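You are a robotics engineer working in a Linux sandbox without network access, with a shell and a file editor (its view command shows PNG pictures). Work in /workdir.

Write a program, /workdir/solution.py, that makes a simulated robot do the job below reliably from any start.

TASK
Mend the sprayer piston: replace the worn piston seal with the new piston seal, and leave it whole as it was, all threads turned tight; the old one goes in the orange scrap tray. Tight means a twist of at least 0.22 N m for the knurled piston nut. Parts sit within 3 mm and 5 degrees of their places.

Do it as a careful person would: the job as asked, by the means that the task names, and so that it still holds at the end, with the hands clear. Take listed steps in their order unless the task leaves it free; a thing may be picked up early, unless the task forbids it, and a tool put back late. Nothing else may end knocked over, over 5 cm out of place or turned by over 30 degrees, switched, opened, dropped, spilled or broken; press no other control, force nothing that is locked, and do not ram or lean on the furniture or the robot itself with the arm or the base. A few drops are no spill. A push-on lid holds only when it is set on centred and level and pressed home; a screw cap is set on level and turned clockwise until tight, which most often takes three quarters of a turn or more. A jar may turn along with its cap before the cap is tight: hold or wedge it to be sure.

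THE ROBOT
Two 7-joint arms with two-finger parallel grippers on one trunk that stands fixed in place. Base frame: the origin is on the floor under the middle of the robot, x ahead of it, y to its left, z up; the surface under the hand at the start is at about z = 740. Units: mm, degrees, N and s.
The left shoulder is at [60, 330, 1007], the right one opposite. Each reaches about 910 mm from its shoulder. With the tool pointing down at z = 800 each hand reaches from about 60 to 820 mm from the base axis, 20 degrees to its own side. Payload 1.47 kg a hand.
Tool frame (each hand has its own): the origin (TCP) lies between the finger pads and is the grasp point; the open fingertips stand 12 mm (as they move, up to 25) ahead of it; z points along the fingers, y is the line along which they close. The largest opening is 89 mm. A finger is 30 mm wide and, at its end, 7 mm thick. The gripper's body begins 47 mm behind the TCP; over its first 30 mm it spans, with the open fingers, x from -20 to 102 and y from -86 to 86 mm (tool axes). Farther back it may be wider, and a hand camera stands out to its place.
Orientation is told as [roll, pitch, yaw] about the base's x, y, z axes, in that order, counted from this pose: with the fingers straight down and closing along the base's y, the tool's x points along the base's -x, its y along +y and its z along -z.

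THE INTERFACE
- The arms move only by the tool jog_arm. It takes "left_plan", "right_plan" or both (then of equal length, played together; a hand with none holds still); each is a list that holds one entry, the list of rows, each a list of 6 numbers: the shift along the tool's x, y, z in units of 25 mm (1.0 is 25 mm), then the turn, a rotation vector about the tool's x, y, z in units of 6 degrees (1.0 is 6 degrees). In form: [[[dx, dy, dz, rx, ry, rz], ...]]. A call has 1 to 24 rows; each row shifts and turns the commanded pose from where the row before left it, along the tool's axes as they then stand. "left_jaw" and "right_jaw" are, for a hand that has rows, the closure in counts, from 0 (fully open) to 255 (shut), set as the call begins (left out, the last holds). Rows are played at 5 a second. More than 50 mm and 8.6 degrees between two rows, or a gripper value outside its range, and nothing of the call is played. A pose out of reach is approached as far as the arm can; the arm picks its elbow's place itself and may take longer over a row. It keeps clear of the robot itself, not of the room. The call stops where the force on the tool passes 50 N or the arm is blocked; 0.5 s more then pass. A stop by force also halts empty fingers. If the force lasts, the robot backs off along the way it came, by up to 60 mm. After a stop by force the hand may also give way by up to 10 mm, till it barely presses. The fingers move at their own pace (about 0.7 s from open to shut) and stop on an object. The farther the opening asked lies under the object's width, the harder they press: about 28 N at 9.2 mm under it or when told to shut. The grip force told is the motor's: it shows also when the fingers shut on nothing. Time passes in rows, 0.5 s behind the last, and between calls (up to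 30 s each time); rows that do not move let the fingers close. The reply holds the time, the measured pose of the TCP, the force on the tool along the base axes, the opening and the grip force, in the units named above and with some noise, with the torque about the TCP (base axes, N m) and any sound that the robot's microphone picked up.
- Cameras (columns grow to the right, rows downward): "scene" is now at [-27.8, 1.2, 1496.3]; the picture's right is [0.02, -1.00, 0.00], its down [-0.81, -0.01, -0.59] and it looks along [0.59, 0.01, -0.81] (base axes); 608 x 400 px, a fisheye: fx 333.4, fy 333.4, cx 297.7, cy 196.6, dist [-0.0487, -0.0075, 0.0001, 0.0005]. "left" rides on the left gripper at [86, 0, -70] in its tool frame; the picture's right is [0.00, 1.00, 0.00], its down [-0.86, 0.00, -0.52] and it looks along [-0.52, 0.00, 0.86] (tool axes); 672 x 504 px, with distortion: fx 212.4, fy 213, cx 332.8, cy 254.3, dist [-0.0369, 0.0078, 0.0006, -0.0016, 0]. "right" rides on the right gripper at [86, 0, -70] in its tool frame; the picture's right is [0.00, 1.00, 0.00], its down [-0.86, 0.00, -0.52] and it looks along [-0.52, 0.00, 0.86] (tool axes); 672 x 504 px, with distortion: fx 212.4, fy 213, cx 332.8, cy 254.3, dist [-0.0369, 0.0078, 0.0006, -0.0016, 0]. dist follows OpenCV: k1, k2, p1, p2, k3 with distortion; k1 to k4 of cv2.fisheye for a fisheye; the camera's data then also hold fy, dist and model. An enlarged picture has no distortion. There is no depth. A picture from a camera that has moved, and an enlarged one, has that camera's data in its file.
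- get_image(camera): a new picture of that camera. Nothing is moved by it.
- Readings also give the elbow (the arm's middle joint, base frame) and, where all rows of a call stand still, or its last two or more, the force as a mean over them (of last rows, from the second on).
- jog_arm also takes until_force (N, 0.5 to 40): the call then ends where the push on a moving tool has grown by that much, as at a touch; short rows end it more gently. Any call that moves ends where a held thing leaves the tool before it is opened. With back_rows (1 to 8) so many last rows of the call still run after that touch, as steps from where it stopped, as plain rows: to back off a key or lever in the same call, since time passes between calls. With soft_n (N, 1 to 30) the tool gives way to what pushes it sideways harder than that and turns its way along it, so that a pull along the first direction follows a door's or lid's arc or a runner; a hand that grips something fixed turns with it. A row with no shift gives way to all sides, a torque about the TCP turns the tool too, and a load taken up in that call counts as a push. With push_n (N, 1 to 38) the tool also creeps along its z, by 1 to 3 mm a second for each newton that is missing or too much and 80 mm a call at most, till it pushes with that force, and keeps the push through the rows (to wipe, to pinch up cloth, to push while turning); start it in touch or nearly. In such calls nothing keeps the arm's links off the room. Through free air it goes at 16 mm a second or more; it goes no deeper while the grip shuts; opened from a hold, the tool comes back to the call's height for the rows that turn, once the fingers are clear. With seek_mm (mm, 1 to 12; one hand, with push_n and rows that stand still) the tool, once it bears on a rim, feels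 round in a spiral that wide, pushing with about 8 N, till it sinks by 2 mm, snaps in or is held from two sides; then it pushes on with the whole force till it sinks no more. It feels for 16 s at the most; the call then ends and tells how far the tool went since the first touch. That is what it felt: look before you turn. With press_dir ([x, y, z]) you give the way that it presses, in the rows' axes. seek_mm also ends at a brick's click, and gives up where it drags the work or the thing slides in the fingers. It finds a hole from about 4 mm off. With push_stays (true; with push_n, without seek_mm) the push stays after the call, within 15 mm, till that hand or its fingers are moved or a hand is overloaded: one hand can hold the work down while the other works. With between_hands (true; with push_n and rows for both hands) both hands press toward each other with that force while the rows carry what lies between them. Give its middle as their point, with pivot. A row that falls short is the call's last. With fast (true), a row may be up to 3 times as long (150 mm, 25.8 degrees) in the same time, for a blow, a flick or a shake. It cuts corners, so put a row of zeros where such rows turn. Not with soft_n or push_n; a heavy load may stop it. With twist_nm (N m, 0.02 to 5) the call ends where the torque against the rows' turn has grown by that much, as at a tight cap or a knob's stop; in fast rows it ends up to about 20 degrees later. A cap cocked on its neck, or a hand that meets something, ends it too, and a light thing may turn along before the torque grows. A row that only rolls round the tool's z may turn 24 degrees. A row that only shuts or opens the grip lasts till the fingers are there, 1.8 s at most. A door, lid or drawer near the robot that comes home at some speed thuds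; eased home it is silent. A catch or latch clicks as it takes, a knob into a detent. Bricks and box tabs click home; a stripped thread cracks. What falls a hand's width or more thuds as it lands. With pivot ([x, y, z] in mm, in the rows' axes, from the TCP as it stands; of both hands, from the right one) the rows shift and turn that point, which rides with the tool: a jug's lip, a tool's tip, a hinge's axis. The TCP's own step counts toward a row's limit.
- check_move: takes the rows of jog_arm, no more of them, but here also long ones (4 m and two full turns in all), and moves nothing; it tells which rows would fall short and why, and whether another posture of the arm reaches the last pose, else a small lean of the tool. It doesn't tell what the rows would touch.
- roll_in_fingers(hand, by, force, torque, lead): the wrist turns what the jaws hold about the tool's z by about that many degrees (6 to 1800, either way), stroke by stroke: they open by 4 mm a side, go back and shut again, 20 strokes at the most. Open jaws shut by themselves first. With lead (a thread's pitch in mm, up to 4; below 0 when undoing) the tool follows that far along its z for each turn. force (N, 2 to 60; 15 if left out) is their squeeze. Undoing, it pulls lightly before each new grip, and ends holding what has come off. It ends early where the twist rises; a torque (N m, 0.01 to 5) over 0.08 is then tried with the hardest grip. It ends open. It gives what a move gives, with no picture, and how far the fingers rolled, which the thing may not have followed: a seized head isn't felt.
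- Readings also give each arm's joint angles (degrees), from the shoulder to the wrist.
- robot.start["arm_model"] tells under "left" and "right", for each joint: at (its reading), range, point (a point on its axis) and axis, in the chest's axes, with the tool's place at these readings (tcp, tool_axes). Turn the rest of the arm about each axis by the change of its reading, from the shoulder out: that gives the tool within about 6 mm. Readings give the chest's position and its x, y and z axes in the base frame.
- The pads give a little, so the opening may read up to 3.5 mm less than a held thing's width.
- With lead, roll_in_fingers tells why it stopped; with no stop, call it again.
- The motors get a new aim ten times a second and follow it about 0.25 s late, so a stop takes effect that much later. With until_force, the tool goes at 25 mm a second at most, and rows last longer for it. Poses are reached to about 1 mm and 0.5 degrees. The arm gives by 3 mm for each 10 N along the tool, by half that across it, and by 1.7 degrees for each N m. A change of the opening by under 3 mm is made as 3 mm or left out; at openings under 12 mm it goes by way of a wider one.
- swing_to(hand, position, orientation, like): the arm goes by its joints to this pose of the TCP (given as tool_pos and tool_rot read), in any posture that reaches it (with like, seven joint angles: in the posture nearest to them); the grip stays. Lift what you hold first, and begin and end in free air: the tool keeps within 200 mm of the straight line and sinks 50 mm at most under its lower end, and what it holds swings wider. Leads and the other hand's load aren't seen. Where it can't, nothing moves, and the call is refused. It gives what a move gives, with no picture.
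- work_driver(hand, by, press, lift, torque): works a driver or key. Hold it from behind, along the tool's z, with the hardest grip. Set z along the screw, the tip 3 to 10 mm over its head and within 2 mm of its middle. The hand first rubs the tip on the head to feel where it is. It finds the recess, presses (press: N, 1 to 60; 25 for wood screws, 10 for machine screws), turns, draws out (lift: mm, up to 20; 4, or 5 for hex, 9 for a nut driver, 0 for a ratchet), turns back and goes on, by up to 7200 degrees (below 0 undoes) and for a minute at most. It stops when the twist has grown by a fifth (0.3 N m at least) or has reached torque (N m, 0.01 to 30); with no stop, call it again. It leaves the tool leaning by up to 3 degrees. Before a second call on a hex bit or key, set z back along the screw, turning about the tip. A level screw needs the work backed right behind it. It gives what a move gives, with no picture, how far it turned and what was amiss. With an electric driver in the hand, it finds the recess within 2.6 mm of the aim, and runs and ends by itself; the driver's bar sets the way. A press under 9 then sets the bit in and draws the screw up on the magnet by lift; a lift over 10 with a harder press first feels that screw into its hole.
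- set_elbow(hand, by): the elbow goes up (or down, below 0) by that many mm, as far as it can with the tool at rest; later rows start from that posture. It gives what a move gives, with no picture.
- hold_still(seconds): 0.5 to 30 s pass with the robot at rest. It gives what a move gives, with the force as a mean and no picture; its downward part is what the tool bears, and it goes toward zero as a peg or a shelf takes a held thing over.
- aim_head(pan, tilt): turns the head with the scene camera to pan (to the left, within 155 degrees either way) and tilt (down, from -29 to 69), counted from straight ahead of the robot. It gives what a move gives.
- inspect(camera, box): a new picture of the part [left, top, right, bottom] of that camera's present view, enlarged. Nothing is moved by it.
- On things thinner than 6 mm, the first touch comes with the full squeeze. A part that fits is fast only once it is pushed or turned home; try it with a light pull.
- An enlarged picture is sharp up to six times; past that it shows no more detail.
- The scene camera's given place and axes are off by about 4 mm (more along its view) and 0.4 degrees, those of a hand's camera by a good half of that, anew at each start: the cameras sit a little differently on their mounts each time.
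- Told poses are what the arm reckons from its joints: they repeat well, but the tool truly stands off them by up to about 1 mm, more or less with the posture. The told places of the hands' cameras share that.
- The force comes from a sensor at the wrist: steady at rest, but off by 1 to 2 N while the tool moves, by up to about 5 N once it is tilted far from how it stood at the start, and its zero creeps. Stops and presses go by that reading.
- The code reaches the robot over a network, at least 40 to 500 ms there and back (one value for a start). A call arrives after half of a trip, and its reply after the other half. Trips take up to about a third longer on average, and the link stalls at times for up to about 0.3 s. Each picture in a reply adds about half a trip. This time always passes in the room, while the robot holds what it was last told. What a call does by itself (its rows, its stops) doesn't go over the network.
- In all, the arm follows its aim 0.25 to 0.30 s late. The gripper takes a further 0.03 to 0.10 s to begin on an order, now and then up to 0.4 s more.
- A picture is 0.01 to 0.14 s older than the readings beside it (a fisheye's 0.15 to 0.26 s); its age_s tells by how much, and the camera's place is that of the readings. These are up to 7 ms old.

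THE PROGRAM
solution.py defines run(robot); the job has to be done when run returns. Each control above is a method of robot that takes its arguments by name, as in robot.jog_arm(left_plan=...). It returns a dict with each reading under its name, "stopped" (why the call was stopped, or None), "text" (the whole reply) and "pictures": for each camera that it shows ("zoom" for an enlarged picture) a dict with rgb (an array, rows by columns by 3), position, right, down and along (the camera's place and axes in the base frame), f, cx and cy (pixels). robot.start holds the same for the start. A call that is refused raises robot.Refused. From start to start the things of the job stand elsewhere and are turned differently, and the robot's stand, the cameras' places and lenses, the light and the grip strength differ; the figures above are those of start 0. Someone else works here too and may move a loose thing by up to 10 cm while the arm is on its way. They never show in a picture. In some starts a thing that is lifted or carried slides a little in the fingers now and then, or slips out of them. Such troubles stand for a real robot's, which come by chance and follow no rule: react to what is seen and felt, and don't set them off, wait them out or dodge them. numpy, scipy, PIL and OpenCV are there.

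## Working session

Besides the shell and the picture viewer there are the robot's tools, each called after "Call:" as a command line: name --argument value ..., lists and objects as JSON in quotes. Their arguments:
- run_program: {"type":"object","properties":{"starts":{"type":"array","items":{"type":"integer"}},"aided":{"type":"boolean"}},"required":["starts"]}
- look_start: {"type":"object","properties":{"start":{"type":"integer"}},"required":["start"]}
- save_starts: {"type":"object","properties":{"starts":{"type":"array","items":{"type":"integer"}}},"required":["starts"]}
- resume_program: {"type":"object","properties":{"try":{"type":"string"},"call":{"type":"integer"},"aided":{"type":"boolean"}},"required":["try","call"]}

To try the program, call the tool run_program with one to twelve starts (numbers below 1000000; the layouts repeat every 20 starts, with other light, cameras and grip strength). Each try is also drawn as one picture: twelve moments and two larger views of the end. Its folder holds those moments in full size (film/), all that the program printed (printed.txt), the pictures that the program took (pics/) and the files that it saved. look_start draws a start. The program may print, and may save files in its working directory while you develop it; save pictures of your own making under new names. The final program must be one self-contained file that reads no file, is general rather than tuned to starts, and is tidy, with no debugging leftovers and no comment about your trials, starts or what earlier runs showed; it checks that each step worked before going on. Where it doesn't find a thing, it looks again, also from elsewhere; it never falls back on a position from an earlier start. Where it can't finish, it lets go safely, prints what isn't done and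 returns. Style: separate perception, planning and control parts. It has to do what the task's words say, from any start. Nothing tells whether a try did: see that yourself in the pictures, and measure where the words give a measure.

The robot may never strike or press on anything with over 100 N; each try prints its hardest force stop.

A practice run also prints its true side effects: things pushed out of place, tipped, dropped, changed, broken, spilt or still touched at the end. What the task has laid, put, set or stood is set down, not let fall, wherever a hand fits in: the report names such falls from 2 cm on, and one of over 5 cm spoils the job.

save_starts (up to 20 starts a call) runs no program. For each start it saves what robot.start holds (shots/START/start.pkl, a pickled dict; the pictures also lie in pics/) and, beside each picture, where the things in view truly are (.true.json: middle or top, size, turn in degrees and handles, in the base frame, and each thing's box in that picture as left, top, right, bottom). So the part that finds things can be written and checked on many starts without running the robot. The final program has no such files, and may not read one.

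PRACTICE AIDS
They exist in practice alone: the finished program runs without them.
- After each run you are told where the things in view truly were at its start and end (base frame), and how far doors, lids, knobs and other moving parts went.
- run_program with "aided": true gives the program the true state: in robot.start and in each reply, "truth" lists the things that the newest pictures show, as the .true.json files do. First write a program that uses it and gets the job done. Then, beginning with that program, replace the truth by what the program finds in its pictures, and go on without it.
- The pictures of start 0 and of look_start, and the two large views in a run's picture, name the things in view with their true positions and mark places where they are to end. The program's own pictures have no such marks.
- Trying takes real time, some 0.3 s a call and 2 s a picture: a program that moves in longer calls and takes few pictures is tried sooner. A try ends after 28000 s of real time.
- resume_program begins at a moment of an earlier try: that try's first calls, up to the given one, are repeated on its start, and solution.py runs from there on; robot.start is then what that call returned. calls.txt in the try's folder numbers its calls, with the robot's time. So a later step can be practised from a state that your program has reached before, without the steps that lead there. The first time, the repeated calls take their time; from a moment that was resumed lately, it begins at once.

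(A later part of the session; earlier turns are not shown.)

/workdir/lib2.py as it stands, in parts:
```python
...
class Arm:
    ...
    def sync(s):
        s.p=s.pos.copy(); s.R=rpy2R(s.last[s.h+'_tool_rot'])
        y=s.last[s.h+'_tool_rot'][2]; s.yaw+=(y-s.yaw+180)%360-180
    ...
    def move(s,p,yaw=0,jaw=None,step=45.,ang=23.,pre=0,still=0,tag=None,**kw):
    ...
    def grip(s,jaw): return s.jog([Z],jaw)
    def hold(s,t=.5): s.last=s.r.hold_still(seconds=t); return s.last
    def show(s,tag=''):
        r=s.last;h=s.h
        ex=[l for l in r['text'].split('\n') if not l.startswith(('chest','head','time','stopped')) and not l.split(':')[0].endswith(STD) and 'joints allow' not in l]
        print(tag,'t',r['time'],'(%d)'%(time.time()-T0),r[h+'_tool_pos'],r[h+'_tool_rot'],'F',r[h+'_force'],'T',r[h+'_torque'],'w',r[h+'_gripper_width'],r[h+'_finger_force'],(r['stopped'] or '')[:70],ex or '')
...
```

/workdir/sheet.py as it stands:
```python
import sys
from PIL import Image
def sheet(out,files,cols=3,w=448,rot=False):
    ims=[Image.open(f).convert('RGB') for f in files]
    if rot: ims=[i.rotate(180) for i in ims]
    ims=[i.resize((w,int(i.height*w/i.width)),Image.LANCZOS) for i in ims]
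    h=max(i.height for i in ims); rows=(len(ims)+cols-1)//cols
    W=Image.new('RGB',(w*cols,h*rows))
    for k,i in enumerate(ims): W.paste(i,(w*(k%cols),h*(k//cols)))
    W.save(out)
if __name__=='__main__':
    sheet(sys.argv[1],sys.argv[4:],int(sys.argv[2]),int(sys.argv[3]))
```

```bash
cd /workdir && for s in 13 15; do cut -c1-165 runs/007_start$s/printed.txt | sed 's/stopped in row/S/; s/(left hand): the//' | grep '^touch\|^grip0\|^grip9\|^soft\|^break\|^pull\|^insert\|gap\|^got\|SHORT'; done; cat runs/007_start0/calls.txt | wc -l; ls runs/007_start0/pics/*.png | xargs -n1 basename | tr '\n' ' '
```

```text
touch t 14.0 (43) [542.8, 118.0, 913.2] [0.0, 0.0, 0.0] F [-0.1, 0.0, 0.3] T [-0.01, -0.02, 0.01] w 0.0 14.7 S 8  force on the tool chan
grip0 t 19.9 (68) [542.1, 120.1, 888.4] [0.1, 0.0, 0.2] F [-0.9, 2.6, 0.6] T [0.11, 0.03, -0.03] w 36.9 23.2  
soft0 t 21.5 (81) [542.0, 120.1, 888.4] [0.1, -0.2, 0.2] F [2.8, 0.5, -0.1] T [0.11, -0.04, 0.17] w 36.9 23.3  
grip90 t 26.2 (103) [540.1, 119.9, 889.0] [0.5, 0.0, 89.8] F [-3.8, 0.8, 1.3] T [0.05, 0.23, 0.03] w 36.9 25.0  
soft90 t 27.8 (115) [540.0, 119.9, 889.0] [0.3, 0.1, 89.8] F [1.6, -0.9, -0.1] T [0.03, -0.14, 0.08] w 36.9 25.0  
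break t 33.9 (148) [540.3, 120.0, 889.7] [0.2, 0.1, -8.0] F [-0.2, -0.2, 2.7] T [-0.1, 0.04, -0.13] w 36.3 23.9  
break t 36.1 (166) [540.3, 120.1, 889.7] [0.2, 0.0, 0.1] F [-0.3, -0.3, 2.7] T [-0.03, 0.06, -0.03] w 36.3 23.7  
pull t 94.6 (346) [540.3, 120.1, 902.3] [0.0, 0.2, -50.0] F [0.0, -2.2, -1.9] T [-0.04, -0.02, 0.0] w 36.0 27.9  
got t 221.7 (707) [412.0, 69.0, 770.6] [-0.2, -0.1, 0.0] F [-0.1, -0.9, 2.3] T [0.05, 0.02, 0.01] w 42.8 27.7  
insert0 t 232.3 (744) [540.0, 119.9, 832.7] [-0.1, -0.1, 0.0] F [-0.2, -0.2, 0.6] T [0.03, -0.02, 0.0] w 42.8 27.8 S 21  force on the to
    gap -0.8999999999999773
got t 243.1 (769) [449.5, 369.9, 765.1] [-0.2, -0.1, 0.0] F [0.0, -0.3, 0.0] T [0.04, 0.0, 0.0] w 44.0 28.0  
insert1 t 251.1 (796) [541.2, 120.5, 881.6] [-0.1, -0.1, 0.0] F [-0.2, -0.1, -0.6] T [0.02, -0.02, 0.0] w 44.0 28.1 S 9  force on the to
    gap 40.0
soft t 256.5 (815) [539.9, 120.1, 853.8] [-0.1, -0.6, -0.1] F [1.9, -2.6, 19.4] T [0.01, -0.04, 0.02] w 43.7 27.9  
SHORT [539.9 120.1 915. ] t 259.2 (822) [536.1, 124.3, 901.3] [0.4, 0.8, -0.1] F [-0.1, 0.1, -0.5] T [0.0, -0.01, -0.01] w 57.4 0.0  
got t 268.0 (843) [529.7, 369.4, 766.5] [0.0, 0.2, 0.2] F [-0.1, -0.2, -0.1] T [0.01, -0.02, 0.0] w 44.0 28.0  
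insert2 t 277.7 (880) [539.6, 120.6, 853.4] [0.0, 0.2, 0.2] F [-0.7, -1.6, 0.5] T [-0.05, -0.01, -0.01] w 44.0 28.0 S 15  force on the t
    gap 0.7999999999999545
got t 288.2 (908) [371.9, 272.2, 765.7] [0.0, -0.1, 0.2] F [0.2, 0.0, 0.1] T [0.02, 0.03, 0.0] w 44.0 27.9  
insert3 t 296.2 (935) [543.1, 118.6, 883.1] [0.0, -0.1, 0.2] F [0.0, -0.1, -0.2] T [0.01, 0.0, 0.0] w 44.0 27.5 S 9  force on the tool c
    gap 19.5
soft t 299.4 (948) [543.1, 120.0, 872.6] [0.5, -0.4, -0.2] F [0.3, 1.3, 18.0] T [0.05, 0.04, 0.02] w 44.0 28.1  
SHORT [543.1 120.  915. ] t 301.8 (956) [540.1, 121.5, 903.5] [0.0, 0.8, -0.2] F [0.1, -0.1, 0.0] T [0.02, 0.0, 0.0] w 57.7 0.0  
got t 311.7 (980) [449.3, 270.0, 767.0] [0.2, 0.2, -0.1] F [0.0, 0.3, -0.2] T [0.0, -0.02, -0.01] w 44.0 28.4  
insert4 t 320.0 (1013) [539.1, 119.8, 875.8] [0.2, 0.2, -0.1] F [0.1, 0.0, 0.2] T [0.05, 0.0, 0.0] w 44.0 28.0 S 10  force on the tool c
    gap 1.1999999999999318
got t 331.1 (1049) [529.7, 269.8, 766.8] [-0.2, -0.1, 0.4] F [0.6, -0.2, -0.3] T [0.04, 0.03, 0.0] w 36.0 28.1  
touch t 16.7 (47) [592.8, 117.5, 913.3] [-0.1, 0.0, -0.1] F [-0.2, -0.1, 0.5] T [0.0, -0.03, 0.02] w 0.0 22.3 S 9  force on the tool cha
grip0 t 23.9 (75) [592.5, 119.9, 888.2] [0.1, 0.1, 0.1] F [0.1, 2.8, 0.1] T [-0.13, 0.01, 0.0] w 36.8 23.3  
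soft0 t 25.8 (90) [592.4, 119.9, 888.2] [0.1, 0.0, 0.1] F [3.3, -0.8, 0.1] T [0.19, -0.06, -0.06] w 36.8 24.2  
grip90 t 30.9 (115) [590.0, 119.4, 888.9] [0.3, 0.0, 89.8] F [-4.9, 1.7, 2.4] T [0.02, 0.32, -0.02] w 36.8 25.3  
soft90 t 32.8 (130) [589.9, 119.5, 888.9] [0.2, 0.2, 89.8] F [1.2, -3.0, 0.0] T [-0.03, 0.19, 0.05] w 36.8 24.8  
break t 39.6 (167) [590.1, 119.8, 888.9] [0.1, 0.0, -8.2] F [-0.9, -0.9, 0.9] T [0.23, 0.03, -0.08] w 36.4 23.3  
break t 42.1 (188) [590.1, 119.8, 888.9] [0.1, -0.1, 0.0] F [-0.6, 0.0, 0.0] T [-0.25, 0.02, -0.07] w 36.4 23.2  
pull t 104.4 (378) [589.9, 120.1, 902.2] [0.3, 0.0, -50.0] F [0.0, 0.1, -1.8] T [-0.02, -0.01, 0.01] w 36.8 25.3  
195
000_left.png 000_right.png 000_scene.png 005_scene.png 007_left.png 008_zoom.png 052_zoom.png 065_zoom.png 079_zoom.png 092_zoom.png 105_zoom.png 118_zoom.png 124_left.png 127_left.png 133_zoom.png 141_left.png 146_zoom.png 155_left.png 161_zoom.png 169_left.png 174_zoom.png 183_left.png 189_zoom.png 194_zoom.png 197_left.png 203_zoom.png 205_zoom.png 233_zoom.png 
```

```bash
cd /workdir && grep -h SHORT runs/007_start0/printed.txt | head -2 | cut -c150-; P=runs/007_start0/pics; python3 sheet.py v/a.png 3 500 $P/124_left.png $P/183_left.png $P/197_left.png $P/052_zoom.png $P/065_zoom.png $P/079_zoom.png $P/092_zoom.png $P/118_zoom.png $P/133_zoom.png
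```

```text
 of reach, approached as far as the arm can: row 4 (row 4: joint 1 at its end (1 is at the shoulder); short by 8.0 mm and 0.0 degrees)']
 reach, approached as far as the arm can: row 6 (row 6: joint 1 at its end (1 is at the shoulder); short by 20.0 mm and 0.0 degrees)']
```

View /workdir/v/a.png

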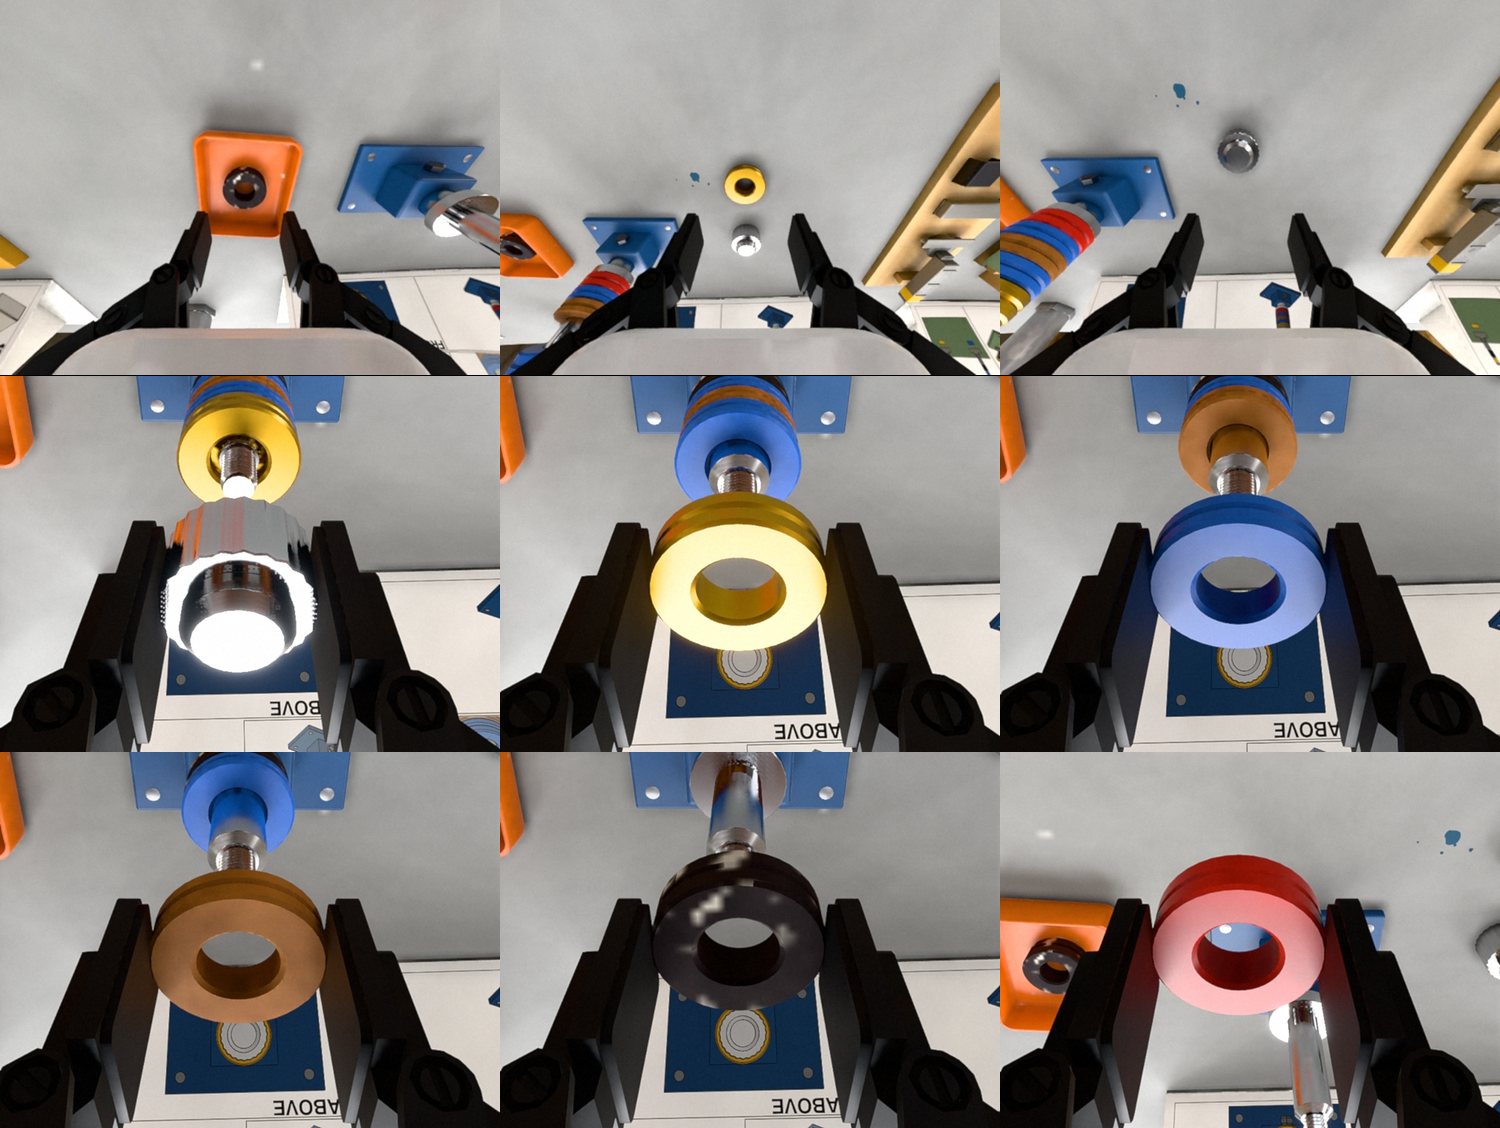

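```bash
cd /workdir && python3 -c "
from PIL import Image
Image.open('runs/007_start0/film.png').crop((0,0,1280,600)).save('v/a.png')"
```

```text
(no output)
```

View /workdir/v/a.png

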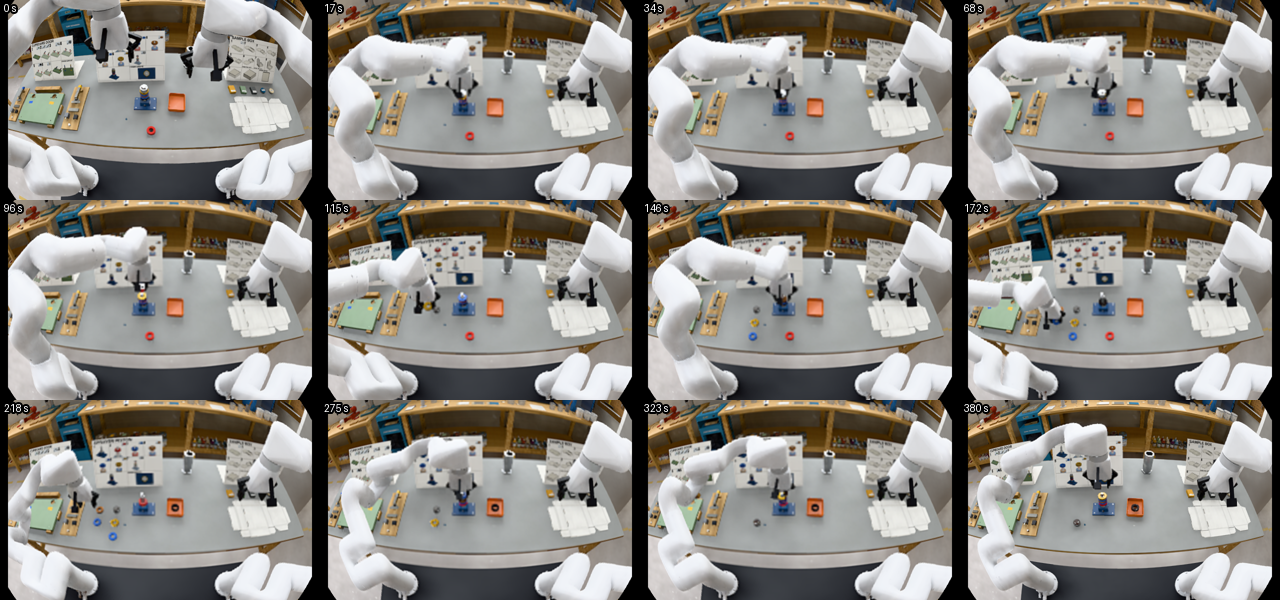

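```bash
cd /workdir && cat lib2.py > solution.py && cat >> solution.py <<'EOF'
def run(robot):
    L=Arm(robot,'left'); Rr=Arm(robot,'right')
    S=np.array([t for t in robot.start['truth'] if t['name']=='knurled piston nut'][0]['centre'][:2])
    c=S; z=888.5
    def st(tag):
        r=L.last; n=[t for t in r['truth'] if 'nut' in t['name']]
        print(tag,r['time'],'yaw',r['left_tool_rot'][2],'Tz',r['left_torque'][2],'Fz',r['left_force'][2],'w',L.w,r['left_finger_force'],'nut',n and n[0]['yaw'],(r['stopped'] or '')[:60])
    def J(tag): print(tag,L.last['time'],L.last['left_joint angles'],L.last['left_elbow'])
    Rr.move([300,-330,1100],ang=8)
    L.move([*c,950],60,jaw=100,ang=8); J('start')
    v=tuple(S)
    if v==(490,70):
        for lo,hi in [(40,260),(25,275),(10,290)]:
            for i in range(3):
                L.move([*c,950],hi); L.move([*c,950],lo); J((lo,hi))
        L.last=robot.set_elbow(hand='left',by=100); J('elbow'); L.show()
        L.move([*c,950],45)
        for i in range(3):
            for q in [(-10,150),(-170,250)]:
                L.move([*(c+q),915],45); J(q); L.move([*(c+q),790],45); J(q); L.move([*(c+q),915],45); L.move([*c,915],45); J('back')
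        for p in [(495,-100,915),(560,-140,915),(560,-140,790),(616,-138,915),(616,-138,790),(580,-201,790),(700,110,790),(690,70,940),(300,-100,790),(220,200,790)]:
            rows=L.rows(p,45,1000,400)
            r=robot.check_move(left_plan=[[[float(x) for x in q] for q in rows]]); print(p,r['text'],[k for k in r if k not in('text','truth')])
        return
    L.move([*c,z],60,step=20)
    L.grip(200); st('grip')
    if v==(540,120):
        for i in range(8): L.move([*c,z],L.yaw+1,still=3); st('loosen')
    L.move([*c,z+.5],160); st('loose')
    if v==(540,120):
        L.move([*c,z],80); st('near')
        L.move([*c,z],30,ang=3,twist_nm=0.2); st('twist')
        for i in range(22): L.move([*c,z],L.yaw-1.5,still=3); st('step')
        L.grip(105); L.move([*c,z],L.yaw+5); L.grip(200); st('regrip')
        for i in range(12): L.move([*c,z],L.yaw+1,still=3); st('loosen')
    elif v==(540,170):
        L.last=r=robot.roll_in_fingers(hand='left',by=200,force=30,lead=1.75,torque=0.4); L.show('roll'); st('roll'); L.sync()
        L.grip(200); st('regrip')
        for i in range(12): L.move([*c,z],L.yaw-1.5,still=3); st('step')
        L.grip(105); L.move([*c,z],L.yaw+5); L.grip(200); st('regrip')
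        for i in range(12): L.move([*c,z],L.yaw+1,still=3); st('loosen')
    else:
        L.move([*c,z],80); st('near')
        L.move([*c,z],20,ang=4,twist_nm=0.35,jaw=255); st('twist'); L.hold(.5); st('hold')
        for i in range(3):
            L.move([*c,z],L.yaw-20,ang=1.5,twist_nm=0.35); st('twist'); L.hold(.5); st('hold')
        L.grip(105); L.grip(255); st('regrip')
        for i in range(12): L.move([*c,z],L.yaw+1,still=3); st('loosen')
EOF
```

```text
(no output)
```

Call:
run_program --starts '[0,1,3,8]' --aided true

```text
start 0: the program ran to its end; ended at 104 s after 56 calls; force stops 0; side effects: none; picture: runs/008_start0/film.png
truly, at the start (base frame, mm): new piston seal middle [328.0, 33.0, 747.0], turned -145.0 degrees; blue packing ring middle [490.0, 70.0, 821.0], turned -90.0 degrees; leather packing ring middle [490.0, 70.0, 832.0], turned -90.0 degrees; blue packing ring middle [490.0, 70.0, 843.0], turned -90.0 degrees; brass gland middle [490.0, 70.0, 855.0], turned -90.0 degrees; knurled piston nut middle [490.0, 70.0, 875.0], turned -90.0 degrees; worn piston seal middle [490.0, 70.0, 809.0], turned -90.0 degrees; scrap top [495.0, -100.0, 744.0], turned 176.0 degrees; orange scrap tray middle [495.0, -100.0, 752.0], turned 176.0 degrees
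truly, at the end (base frame, mm): new piston seal middle [328.0, 33.0, 747.0], turned -145.0 degrees; blue packing ring middle [490.0, 70.0, 821.0], turned -90.0 degrees; leather packing ring middle [490.0, 70.0, 832.0], turned -90.0 degrees; blue packing ring middle [490.0, 70.0, 843.0], turned -90.0 degrees; brass gland middle [490.0, 70.0, 855.0], turned -90.0 degrees; knurled piston nut middle [490.0, 70.0, 875.0], turned -90.0 degrees; worn piston seal middle [490.0, 70.0, 809.0], turned -90.0 degrees; scrap top [495.0, -100.0, 744.0], turned 176.0 degrees; orange scrap tray middle [495.0, -100.0, 752.0], turned 176.0 degrees; leaflet middle [751.0, 176.0, 873.0], turned -88.0 degrees; white sample box right front ear middle [320.0, -491.0, 741.0], turned to -0.0 degrees (shut 90.0, open 0.0); white sample box inner wall middle [425.0, -439.0, 741.0], turned to 0.0 degrees (shut 90.0, open 0.0); white sample box wall top middle [425.0, -466.0, 741.0], turned to -0.0 degrees (shut 90.0, open 0.0); white sample box front wall middle [425.0, -493.0, 741.0], turned to -0.0 degrees (shut 90.0, open 0.0); sprayer pump barrel middle [804.0, -207.0, 815.0], turned -60.0 degrees; arm cover middle [380.0, 456.0, 757.0], turned -90.0 degrees
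truly, parts that move: white sample box right front ear turns from 90 (shut) to 0 (open) degrees: -0 at the start, -0 to -0 on the way, -0 at the end; white sample box inner wall turns from 90 (shut) to 0 (open) degrees: 0 at the start, 0 to 0 on the way, 0 at the end; white sample box wall top turns from 90 (shut) to 0 (open) degrees: -0 at the start, -0 to -0 on the way, -0 at the end; white sample box front wall turns from 90 (shut) to 0 (open) degrees: -0 at the start, -0 to -0 on the way, -0 at the end; white sample box right side turns from 90 (shut) to 0 (open) degrees: 0 at the start, 0 to 0 on the way, 0 at the end
119.6] [-83.0, 410.9, 1255.1]
(-170, 250) 68.8 [24.3, -20.7, -27.3, 170.1, -19.1, 29.8, -120.0] [15.1, 376.9, 1297.9]
back 72.9 [40.3, 9.2, -9.6, 114.8, 1.7, 56.1, -105.4] [140.1, 272.9, 1288.1]
(-10, 150) 75.1 [31.0, -3.3, -16.0, 129.5, -1.2, 53.6, -119.6] [96.0, 324.8, 1302.0]
(-10, 150) 76.4 [29.4, 11.8, -14.3, 135.9, 5.3, 32.7, -124.4] [162.1, 287.0, 1283.0]
back 79.1 [36.6, 9.4, -5.5, 114.4, 0.9, 56.3, -104.6] [143.0, 275.0, 1288.0]
(-170, 250) 81.2 [23.9, -43.7, -20.9, 160.3, -16.0, 62.2, -119.3] [-84.9, 415.1, 1253.0]
(-170, 250) 82.4 [25.0, -20.8, -28.2, 170.1, -19.6, 30.0, -119.7] [15.1, 378.0, 1297.1]
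back 86.5 [41.0, 9.3, -10.3, 114.5, 1.9, 56.3, -105.5] [139.9, 273.2, 1288.2]
(-10, 150) 88.8 [31.8, -3.2, -16.7, 129.4, -1.2, 53.5, -119.5] [97.0, 325.1, 1301.8]
(-10, 150) 90.8 [30.1, 11.8, -14.9, 136.1, 5.5, 32.5, -124.5] [162.2, 286.7, 1283.1]
back 93.5 [37.2, 9.5, -6.2, 114.3, 1.0, 56.4, -104.7] [142.9, 274.1, 1287.0]
(-170, 250) 96.3 [24.7, -43.1, -21.3, 159.5, -16.3, 62.5, -118.8] [-82.0, 416.2, 1254.0]
(-170, 250) 98.3 [25.6, -20.9, -28.8, 170.2, -20.3, 29.7, -119.1] [16.1, 379.0, 1297.1]
back 102.4 [41.8, 9.2, -11.1, 114.6, 2.0, 56.3, -105.5] [140.1, 271.9, 1288.0]
(495, -100, 915) every row is in reach ['stopped', 'every row is in reach', 'pictures']
(560, -140, 915) every row is in reach ['stopped', 'every row is in reach', 'pictures']
(560, -140, 790) every row is in reach ['stopped', 'every row is in reach', 'pictures']
(616, -138, 915) left hand would fall short: row 1 (row 1: the arm is stretched; short by 22.0 mm and 0.0 degrees; no clear posture reaches the last pose from here; it does with the tool turned by [-11.0, -11.0, 0.0] degrees about the base axes) ['stopped', 'left hand would fall short', 'pictures']
(616, -138, 790) every row is in reach ['stopped', 'every row is in reach', 'pictures']
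(580, -201, 790) left hand would fall short: row 1 (row 1: the arm is stretched; short by 23.0 mm and 0.0 degrees; no clear posture reaches the last pose from here; it does with the tool turned by [-21.0, -21.0, 0.0] degrees about the base axes) ['stopped', 'left hand would fall short', 'pictures']
(700, 110, 790) every row is in reach ['stopped', 'every row is in reach', 'pictures']
(690, 70, 940) every row is in reach ['stopped', 'every row is in reach', 'pictures']
(300, -100, 790) every row is in reach ['stopped', 'every row is in reach', 'pictures']
(220, 200, 790) every row is in reach ['stopped', 'every row is in reach', 'pictures']

start 1: the program ran to its end; ended at 84 s after 52 calls; force stops 0; side effects: ap nut is still touched; picture: runs/008_start1/film.png
truly, at the start (base frame, mm): new piston seal middle [541.0, 2.0, 747.0], turned -131.0 degrees; blue packing ring middle [540.0, 120.0, 821.0], turned -90.0 degrees; leather packing ring middle [540.0, 120.0, 832.0], turned -90.0 degrees; blue packing ring middle [540.0, 120.0, 843.0], turned -90.0 degrees; brass gland middle [540.0, 120.0, 855.0], turned -90.0 degrees; knurled piston nut middle [540.0, 120.0, 875.0], turned -90.0 degrees; worn piston seal middle [540.0, 120.0, 809.0], turned -90.0 degrees; scrap top [616.0, -138.0, 744.0], turned 171.0 degrees; orange scrap tray middle [616.0, -138.0, 752.0], turned 171.0 degrees; white sample box inner wall middle [475.0, -389.0, 741.0], turned to 0.0 degrees (shut 90.0, open 0.0); white sample box wall top middle [475.0, -416.0, 741.0], turned to -0.0 degrees (shut 90.0, open 0.0); white sample box right front ear middle [370.0, -441.0, 741.0], turned to -0.0 degrees (shut 90.0, open 0.0); white sample box front wall middle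 [475.0, -443.0, 741.0], turned to -0.0 degrees (shut 90.0, open 0.0); white sample box left front ear middle [580.0, -441.0, 741.0], turned to -0.0 degrees (shut 90.0, open 0.0); yellow sample block middle [650.0, -410.0, 749.0], turned -86.0 degrees
truly, at the end (base frame, mm): new piston seal middle [541.0, 2.0, 747.0], turned -131.0 degrees; blue packing ring middle [540.0, 120.0, 821.0], turned -90.0 degrees; leather packing ring middle [540.0, 120.0, 832.0], turned -91.0 degrees; blue packing ring middle [540.0, 120.0, 843.0], turned -91.0 degrees; brass gland middle [540.0, 120.0, 855.0], turned -91.0 degrees; knurled piston nut middle [540.0, 120.0, 875.0], turned -91.0 degrees; worn piston seal middle [540.0, 120.0, 809.0], turned -90.0 degrees; scrap top [616.0, -138.0, 744.0], turned 171.0 degrees; leaflet middle [694.0, 206.0, 873.0], turned -87.0 degrees; orange scrap tray middle [616.0, -138.0, 752.0], turned 171.0 degrees; white sample box right front ear middle [370.0, -441.0, 741.0], turned to -0.0 degrees (shut 90.0, open 0.0); white sample box inner wall middle [475.0, -389.0, 741.0], turned to 0.0 degrees (shut 90.0, open 0.0); white sample box wall top middle [475.0, -416.0, 741.0], turned to -0.0 degrees (shut 90.0, open 0.0); white sample box front wall middle [475.0, -443.0, 741.0], turned to -0.0 degrees (shut 90.0, open 0.0); sprayer pump barrel middle [854.0, -157.0, 815.0], turned -60.0 degrees; arm cover middle [430.0, 506.0, 757.0], turned -90.0 degrees
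truly, parts that move: white sample box inner wall turns from 90 (shut) to 0 (open) degrees: 0 at the start, 0 to 0 on the way, 0 at the end; white sample box wall top turns from 90 (shut) to 0 (open) degrees: -0 at the start, -0 to -0 on the way, -0 at the end; white sample box right front ear turns from 90 (shut) to 0 (open) degrees: -0 at the start, -0 to -0 on the way, -0 at the end; white sample box front wall turns from 90 (shut) to 0 (open) degrees: -0 at the start, -0 to -0 on the way, -0 at the end; white sample box left front ear turns from 90 (shut) to 0 (open) degrees: -0 at the start, -0 to -0 on the way, -0 at the end; white sample box right side turns from 90 (shut) to 0 (open) degrees: 0 at the start, 0 to 0 on the way, 0 at the end
oosen 19.7 yaw 67.9 Tz -0.05 Fz 0.3 w 36.7 27.9 nut -84.0 
loose 21.2 yaw 160.2 Tz 0.0 Fz 0.9 w 36.7 28.0 nut 9.0 
near 22.8 yaw 80.1 Tz -0.02 Fz 1.3 w 36.7 27.8 nut -72.0 
 t 25.2 (195) [539.5, 120.3, 888.0] [0.1, -0.1, 63.6] F [-0.1, 0.1, 0.8] T [0.14, 0.23, -0.12] w 36.7 27.6 stopped in row 7 (left hand): the torque grew by the amount asked; the 
twist 25.2 yaw 63.6 Tz -0.12 Fz 0.8 w 36.7 27.6 nut -88.0 stopped in row 7 (left hand): the torque grew by the amount 
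step 26.9 yaw 62.7 Tz 0.14 Fz 0.2 w 36.7 27.7 nut -89.0 
step 28.5 yaw 61.4 Tz 0.09 Fz 0.9 w 36.7 28.0 nut -89.0 
step 30.0 yaw 59.6 Tz 0.15 Fz 0.3 w 36.7 28.1 nut -90.0 
step 31.6 yaw 58.2 Tz 0.15 Fz 0.3 w 36.7 28.3 nut -90.0 
step 33.2 yaw 56.9 Tz 0.12 Fz 1.2 w 36.7 27.5 nut -90.0 
step 34.7 yaw 55.2 Tz 0.1 Fz 0.2 w 36.7 28.0 nut -91.0 
step 36.3 yaw 53.7 Tz 0.14 Fz 1.3 w 36.7 27.4 nut -91.0 
step 38.6 yaw 52.1 Tz -0.02 Fz 0.3 w 36.7 27.9 nut -91.0 
step 40.2 yaw 50.7 Tz 0.05 Fz 0.2 w 36.4 28.7 nut -91.0 
step 41.8 yaw 49.1 Tz 0.02 Fz 0.1 w 36.4 27.6 nut -91.0 
step 43.3 yaw 47.5 Tz -0.02 Fz 0.1 w 36.0 27.4 nut -91.0 
step 44.9 yaw 46.1 Tz 0.05 Fz 0.3 w 36.0 28.6 nut -91.0 
step 46.4 yaw 44.5 Tz 0.04 Fz 0.3 w 35.6 27.8 nut -91.0 
step 48.0 yaw 43.3 Tz 0.16 Fz 0.2 w 35.6 28.1 nut -92.0 
step 49.5 yaw 41.9 Tz 0.42 Fz 0.3 w 35.6 27.8 nut -92.0 
step 51.1 yaw 40.6 Tz 0.23 Fz 0.0 w 36.0 28.1 nut -94.0 
step 52.7 yaw 39.0 Tz 0.2 Fz 0.0 w 36.0 27.9 nut -95.0 
step 54.3 yaw 37.6 Tz 0.35 Fz 0.4 w 36.0 27.9 nut -96.0 
step 55.9 yaw 36.2 Tz 0.4 Fz 0.2 w 36.0 27.8 nut -97.0 
step 57.4 yaw 34.8 Tz 0.44 Fz 0.3 w 36.0 27.9 nut -98.0 
step 59.0 yaw 33.4 Tz 0.38 Fz 0.3 w 36.0 28.3 nut -98.0 
step 60.6 yaw 31.9 Tz 0.32 Fz 0.2 w 36.4 28.1 nut -99.0 
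regrip 64.8 yaw 36.0 Tz 0.13 Fz 0.5 w 35.6 28.0 nut -99.0 
loosen 66.4 yaw 36.7 Tz -0.18 Fz 0.4 w 35.6 27.6 nut -99.0 
loosen 67.9 yaw 37.4 Tz -0.26 Fz 0.3 w 35.6 27.9 nut -98.0 
loosen 69.5 yaw 38.4 Tz -0.36 Fz 0.2 w 36.0 28.1 nut -98.0 
loosen 71.0 yaw 39.5 Tz -0.4 Fz 0.6 w 36.0 27.9 nut -97.0 
loosen 72.6 yaw 40.3 Tz -0.28 Fz 1.9 w 36.0 27.3 nut -96.0 
loosen 74.2 yaw 41.4 Tz -0.37 Fz 0.2 w 36.0 28.1 nut -96.0 
loosen 75.7 yaw 42.5 Tz -0.3 Fz 0.2 w 36.0 27.6 nut -95.0 
loosen 77.3 yaw 43.4 Tz -0.3 Fz 0.1 w 36.0 28.1 nut -94.0 
loosen 79.0 yaw 44.6 Tz -0.26 Fz 2.1 w 36.0 28.1 nut -93.0 
loosen 80.5 yaw 45.4 Tz -0.21 Fz 1.5 w 36.0 28.1 nut -93.0 
loosen 82.1 yaw 46.6 Tz -0.21 Fz 0.3 w 36.0 27.8 nut -91.0 
loosen 83.7 yaw 47.4 Tz -0.24 Fz 0.2 w 36.0 27.8 nut -91.0

start 3: the program ran to its end; ended at 65 s after 34 calls; force stops 0; side effects: ap nut is still touched; picture: runs/008_start3/film.png
truly, at the start (base frame, mm): new piston seal middle [400.0, 58.0, 747.0], turned 62.0 degrees; blue packing ring middle [540.0, 170.0, 821.0], turned -90.0 degrees; leather packing ring middle [540.0, 170.0, 832.0], turned -90.0 degrees; blue packing ring middle [540.0, 170.0, 843.0], turned -90.0 degrees; brass gland middle [540.0, 170.0, 855.0], turned -90.0 degrees; knurled piston nut middle [540.0, 170.0, 875.0], turned -90.0 degrees; worn piston seal middle [540.0, 170.0, 809.0], turned -90.0 degrees; scrap top [539.0, -18.0, 744.0], turned 1.0 degrees; orange scrap tray middle [539.0, -18.0, 752.0], turned 1.0 degrees
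truly, at the end (base frame, mm): new piston seal middle [400.0, 58.0, 747.0], turned 62.0 degrees; blue packing ring middle [540.0, 170.0, 821.0], turned -90.0 degrees; leather packing ring middle [540.0, 170.0, 832.0], turned -90.0 degrees; blue packing ring middle [540.0, 170.0, 843.0], turned -90.0 degrees; brass gland middle [540.0, 170.0, 855.0], turned -91.0 degrees; knurled piston nut middle [540.0, 170.0, 875.0], turned -100.0 degrees; worn piston seal middle [540.0, 170.0, 809.0], turned -90.0 degrees; scrap top [539.0, -18.0, 744.0], turned 1.0 degrees; orange scrap tray middle [539.0, -18.0, 752.0], turned 1.0 degrees; leaflet middle [826.0, 203.0, 873.0], turned -96.0 degrees; white sample box right front ear middle [370.0, -391.0, 741.0], turned to -0.0 degrees (shut 90.0, open 0.0); white sample box inner wall middle [475.0, -339.0, 741.0], turned to 0.0 degrees (shut 90.0, open 0.0); white sample box wall top middle [475.0, -366.0, 741.0], turned to -0.0 degrees (shut 90.0, open 0.0); white sample box right side middle [370.0, -498.0, 741.0], turned to 0.0 degrees (shut 90.0, open 0.0); white sample box front wall middle [475.0, -393.0, 741.0], turned to -0.0 degrees (shut 90.0, open 0.0); sprayer pump barrel middle [854.0, -107.0, 815.0], turned -60.0 degrees
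truly, parts that move: white sample box right front ear turns from 90 (shut) to 0 (open) degrees: -0 at the start, -0 to -0 on the way, -0 at the end; white sample box inner wall turns from 90 (shut) to 0 (open) degrees: 0 at the start, 0 to 0 on the way, 0 at the end; white sample box wall top turns from 90 (shut) to 0 (open) degrees: -0 at the start, -0 to -0 on the way, -0 at the end; white sample box right side turns from 90 (shut) to 0 (open) degrees: 0 at the start, 0 to 0 on the way, 0 at the end; white sample box front wall turns from 90 (shut) to 0 (open) degrees: -0 at the start, -0 to -0 on the way, -0 at the end
start 5.2 [66.4, 11.9, -51.3, 110.4, 10.4, 62.4, -109.2] [135.1, 261.0, 1286.8]
grip 7.9 yaw 59.8 Tz 0.02 Fz 2.1 w 36.9 27.6 nut -90.0 
loose 9.5 yaw 160.0 Tz 0.01 Fz -0.1 w 36.9 28.0 nut 10.0 
roll t 25.3 (124) [540.1, 171.9, 888.0] [0.3, -0.2, 91.1] F [-0.3, 0.1, -0.2] T [0.0, -0.06, 0.0] w 56.1 0.0 the twist at the wrist rose to the torque asked for ['fingers rolled: 106.0', 'strokes: 3']
roll 25.3 yaw 91.1 Tz 0.0 Fz -0.2 w 56.1 0.0 nut -100.0 the twist at the wrist rose to the torque asked for
regrip 26.5 yaw 91.2 Tz 0.1 Fz -0.4 w 36.3 28.1 nut -100.0 
step 28.1 yaw 90.5 Tz 0.33 Fz 1.3 w 36.3 28.0 nut -100.0 
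step 29.5 yaw 89.1 Tz 0.3 Fz -0.3 w 36.3 27.7 nut -100.0 
step 30.9 yaw 87.6 Tz 0.27 Fz -0.2 w 36.3 28.0 nut -100.0 
step 32.3 yaw 85.9 Tz 0.27 Fz 0.2 w 36.9 27.9 nut -101.0 
step 33.7 yaw 84.2 Tz 0.21 Fz -0.2 w 36.9 27.7 nut -101.0 
step 35.1 yaw 82.6 Tz 0.3 Fz -0.3 w 36.9 28.8 nut -101.0 
step 36.5 yaw 81.5 Tz 0.24 Fz -0.2 w 36.9 27.5 nut -101.0 
step 37.9 yaw 79.7 Tz 0.2 Fz 0.9 w 36.9 27.8 nut -101.0 
step 39.2 yaw 78.3 Tz 0.21 Fz -0.2 w 36.9 27.7 nut -101.0 
step 40.6 yaw 76.7 Tz 0.22 Fz -0.2 w 36.9 27.5 nut -101.0 
step 42.0 yaw 75.2 Tz 0.1 Fz 1.0 w 36.9 27.5 nut -101.0 
step 44.2 yaw 73.5 Tz 0.07 Fz -1.1 w 36.9 28.1 nut -101.0 
regrip 48.0 yaw 78.3 Tz 0.01 Fz -0.3 w 36.9 28.3 nut -101.0 
loosen 49.4 yaw 79.0 Tz -0.26 Fz 0.8 w 36.9 27.9 nut -101.0 
loosen 50.8 yaw 79.9 Tz -0.12 Fz -0.3 w 36.9 28.0 nut -101.0 
loosen 52.1 yaw 80.9 Tz -0.19 Fz 0.3 w 36.9 27.5 nut -101.0 
loosen 53.5 yaw 82.0 Tz -0.08 Fz -0.4 w 36.9 27.4 nut -101.0 
loosen 54.9 yaw 83.1 Tz -0.14 Fz 0.8 w 36.9 28.1 nut -100.0 
loosen 56.3 yaw 84.0 Tz -0.13 Fz 0.9 w 36.9 28.5 nut -100.0 
loosen 57.7 yaw 85.2 Tz -0.03 Fz -0.6 w 36.9 27.8 nut -100.0 
loosen 59.1 yaw 86.1 Tz -0.08 Fz -0.7 w 36.9 27.9 nut -100.0 
loosen 60.5 yaw 87.1 Tz -0.08 Fz 0.7 w 36.9 27.9 nut -100.0 
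loosen 61.9 yaw 88.1 Tz -0.05 Fz -0.5 w 36.3 27.8 nut -100.0 
loosen 63.3 yaw 89.2 Tz -0.01 Fz -0.4 w 36.3 28.1 nut -100.0 
loosen 64.7 yaw 90.2 Tz 0.02 Fz -0.3 w 36.3 28.2 nut -100.0

start 8: the program ran to its end; ended at 56 s after 28 calls; force stops 0; side effects: ap nut is still touched; picture: runs/008_start8/film.png
truly, at the start (base frame, mm): new piston seal middle [430.0, -37.0, 747.0], turned 149.0 degrees; blue packing ring middle [540.0, 70.0, 821.0], turned -90.0 degrees; leather packing ring middle [540.0, 70.0, 832.0], turned -90.0 degrees; blue packing ring middle [540.0, 70.0, 843.0], turned -90.0 degrees; brass gland middle [540.0, 70.0, 855.0], turned -90.0 degrees; knurled piston nut middle [540.0, 70.0, 875.0], turned -90.0 degrees; worn piston seal middle [540.0, 70.0, 809.0], turned -90.0 degrees; scrap top [511.0, -159.0, 744.0], turned 89.0 degrees; orange scrap tray middle [511.0, -159.0, 752.0], turned 89.0 degrees; white sample box inner wall middle [475.0, -439.0, 741.0], turned to 0.0 degrees (shut 90.0, open 0.0); white sample box wall top middle [475.0, -466.0, 741.0], turned to -0.0 degrees (shut 90.0, open 0.0); white sample box right front ear middle [370.0, -491.0, 741.0], turned to -0.0 degrees (shut 90.0, open 0.0)
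truly, at the end (base frame, mm): new piston seal middle [430.0, -37.0, 747.0], turned 149.0 degrees; blue packing ring middle [540.0, 70.0, 821.0], turned -89.0 degrees; leather packing ring middle [540.0, 70.0, 832.0], turned -88.0 degrees; blue packing ring middle [540.0, 70.0, 843.0], turned -88.0 degrees; brass gland middle [540.0, 70.0, 855.0], turned -88.0 degrees; knurled piston nut middle [540.0, 70.0, 875.0], turned -92.0 degrees; worn piston seal middle [540.0, 70.0, 809.0], turned -89.0 degrees; scrap top [511.0, -159.0, 744.0], turned 89.0 degrees; leaflet middle [791.0, 95.0, 873.0], turned -107.0 degrees; orange scrap tray middle [511.0, -159.0, 752.0], turned 89.0 degrees; white sample box right front ear middle [370.0, -491.0, 741.0], turned to -0.0 degrees (shut 90.0, open 0.0); white sample box inner wall middle [475.0, -439.0, 741.0], turned to 0.0 degrees (shut 90.0, open 0.0); sprayer pump barrel middle [854.0, -207.0, 815.0], turned -60.0 degrees; white sample box wall top middle [475.0, -466.0, 741.0], turned to -0.0 degrees (shut 90.0, open 0.0); arm cover middle [430.0, 456.0, 757.0], turned -90.0 degrees; white sample box front wall middle [475.0, -493.0, 741.0], turned to -0.0 degrees (shut 90.0, open 0.0)
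truly, parts that move: white sample box inner wall turns from 90 (shut) to 0 (open) degrees: 0 at the start, 0 to 0 on the way, 0 at the end; white sample box wall top turns from 90 (shut) to 0 (open) degrees: -0 at the start, -0 to -0 on the way, -0 at the end; white sample box right front ear turns from 90 (shut) to 0 (open) degrees: -0 at the start, -0 to -0 on the way, -0 at the end; white sample box front wall turns from 90 (shut) to 0 (open) degrees: -0 at the start, -0 to -0 on the way, -0 at the end
start 5.3 [55.7, 17.3, -30.9, 100.6, 9.7, 64.6, -98.2] [156.0, 238.0, 1272.7]
grip 8.2 yaw 60.0 Tz 0.03 Fz 0.0 w 36.7 28.5 nut -90.0 
loose 10.1 yaw 160.0 Tz -0.04 Fz 0.5 w 36.7 28.1 nut 10.0 
near 11.7 yaw 80.0 Tz -0.03 Fz 1.1 w 36.7 28.2 nut -70.0 
 t 15.6 (86) [539.2, 69.5, 888.7] [0.1, -0.1, 40.7] F [-1.2, 0.8, 1.3] T [0.08, 0.06, -0.15] w 35.5 28.0 stopped in row 12 (left hand): the torque grew by the amount asked; th 
twist 15.6 yaw 40.7 Tz -0.15 Fz 1.3 w 35.5 28.0 nut -94.0 stopped in row 12 (left hand): the torque grew by the amount
hold 16.9 yaw 41.0 Tz -0.08 Fz 0.2 w 35.5 27.7 nut -94.0 
twist 20.8 yaw 21.6 Tz 0.3 Fz 0.0 w 36.7 27.8 nut -96.0 
hold 22.1 yaw 21.3 Tz 0.24 Fz 0.1 w 36.7 27.7 nut -96.0 
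 t 25.9 (182) [540.4, 70.3, 888.7] [0.0, -0.1, 7.7] F [0.5, 0.4, 0.2] T [0.05, 0.05, -0.18] w 35.5 28.2 stopped in row 12 (left hand): the torque grew by the amount asked; th 
twist 25.9 yaw 7.7 Tz -0.18 Fz 0.2 w 35.5 28.2 nut -97.0 stopped in row 12 (left hand): the torque grew by the amount
hold 27.2 yaw 7.9 Tz 0.0 Fz 0.2 w 35.5 28.2 nut -97.0 
twist 31.1 yaw -11.5 Tz 0.21 Fz 0.3 w 36.7 27.8 nut -98.0 
hold 32.4 yaw -11.8 Tz -0.11 Fz 0.3 w 36.7 28.2 nut -98.0 
regrip 35.6 yaw -11.9 Tz -0.12 Fz 0.3 w 36.7 28.1 nut -98.0 
loosen 37.3 yaw -11.4 Tz -0.35 Fz 0.6 w 36.7 27.5 nut -97.0 
loosen 38.9 yaw -10.6 Tz -0.24 Fz 0.4 w 36.7 27.6 nut -97.0 
loosen 40.6 yaw -9.4 Tz -0.32 Fz 0.4 w 36.7 27.8 nut -96.0 
loosen 42.2 yaw -8.5 Tz -0.09 Fz 0.1 w 36.7 27.9 nut -96.0 
loosen 43.8 yaw -7.2 Tz -0.24 Fz 0.1 w 36.7 28.0 nut -96.0 
loosen 45.4 yaw -6.4 Tz -0.07 Fz 0.3 w 36.7 28.3 nut -95.0 
loosen 47.1 yaw -5.5 Tz -0.31 Fz 0.1 w 36.7 28.2 nut -95.0 
loosen 48.7 yaw -4.5 Tz -0.28 Fz 0.2 w 36.7 27.5 nut -94.0 
loosen 50.4 yaw -3.6 Tz -0.31 Fz 0.2 w 36.7 28.2 nut -94.0 
loosen 52.1 yaw -2.2 Tz -0.08 Fz 0.2 w 36.7 28.3 nut -93.0 
loosen 53.7 yaw -1.4 Tz -0.12 Fz 0.8 w 36.7 27.2 nut -93.0 
loosen 55.4 yaw -0.4 Tz -0.22 Fz 0.8 w 36.7 28.0 nut -92.0
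```

```bash
cd /workdir; head -14 runs/008_start0/printed.txt | cut -c1-200; P=runs/007_start13/pics; Q=runs/007_start15/pics; ls $P/*.png $Q/*.png | xargs -n1 basename | tr '\n' ' '
```

```text
start 4.3 [46.2, 7.7, -15.8, 110.8, 2.4, 62.1, -90.5] [131.9, 274.9, 1291.0]
(40, 260) 9.5 [40.7, 7.1, -10.0, 111.3, 1.5, 61.5, -110.2] [132.2, 280.0, 1291.2]
(40, 260) 14.9 [41.1, 7.0, -10.4, 111.6, 1.5, 61.3, -110.3] [131.9, 280.0, 1290.9]
(40, 260) 20.3 [41.3, 7.2, -10.6, 111.3, 1.5, 61.6, -110.0] [131.9, 279.1, 1291.0]
(25, 275) 26.0 [39.5, 7.1, -8.8, 111.5, 1.4, 61.3, -125.0] [133.0, 280.0, 1291.0]
(25, 275) 31.9 [46.2, 7.2, -15.7, 111.5, 2.3, 61.4, -125.6] [130.0, 276.9, 1290.9]
(25, 275) 37.6 [39.3, 7.1, -8.5, 111.4, 1.2, 61.4, -124.8] [133.0, 281.1, 1291.1]
(10, 290) 44.0 [44.5, 7.3, -14.0, 111.2, 2.1, 61.8, -140.7] [131.0, 278.2, 1290.9]
(10, 290) 50.6 [41.7, 7.2, -10.9, 111.3, 1.6, 61.4, -140.1] [132.1, 279.1, 1290.8]
(10, 290) 57.1 [40.2, 7.2, -9.3, 111.3, 1.4, 61.5, -140.3] [132.9, 280.0, 1291.1]
elbow 58.0 [40.2, 7.2, -9.4, 111.3, 1.3, 61.5, -140.1] [132.9, 280.0, 1291.1]
 t 58.0 (154) [490.1, 69.5, 950.0] [-0.1, -0.1, 9.7] F [0.0, -0.2, 0.2] T [0.02, 0.0, 0.0] w 54.0 0.1  ['left hand out of reach, approached as far as the arm can: row 1']
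(-10, 150) 60.5 [31.9, -3.3, -17.0, 129.6, -1.1, 53.4, -119.7] [96.1, 325.9, 1302.1]
(-10, 150) 61.8 [30.3, 11.8, -15.2, 136.0, 5.6, 32.6, -124.6] [161.0, 286.8, 1282.9]
000_left.png 000_right.png 000_scene.png 005_scene.png 007_left.png 008_zoom.png 052_zoom.png 066_zoom.png 079_zoom.png 093_zoom.png 106_zoom.png 119_zoom.png 125_left.png 127_left.png 133_zoom.png 141_left.png 146_zoom.png 155_left.png 161_zoom.png 169_left.png 174_zoom.png 183_left.png 189_zoom.png 194_zoom.png 197_left.png 203_zoom.png 205_zoom.png 239_zoom.png 000_left.png 000_right.png 000_scene.png 005_scene.png 007_left.png 008_zoom.png 052_zoom.png 066_zoom.png 079_zoom.png 092_zoom.png 106_zoom.png 119_zoom.png 124_left.png 
```

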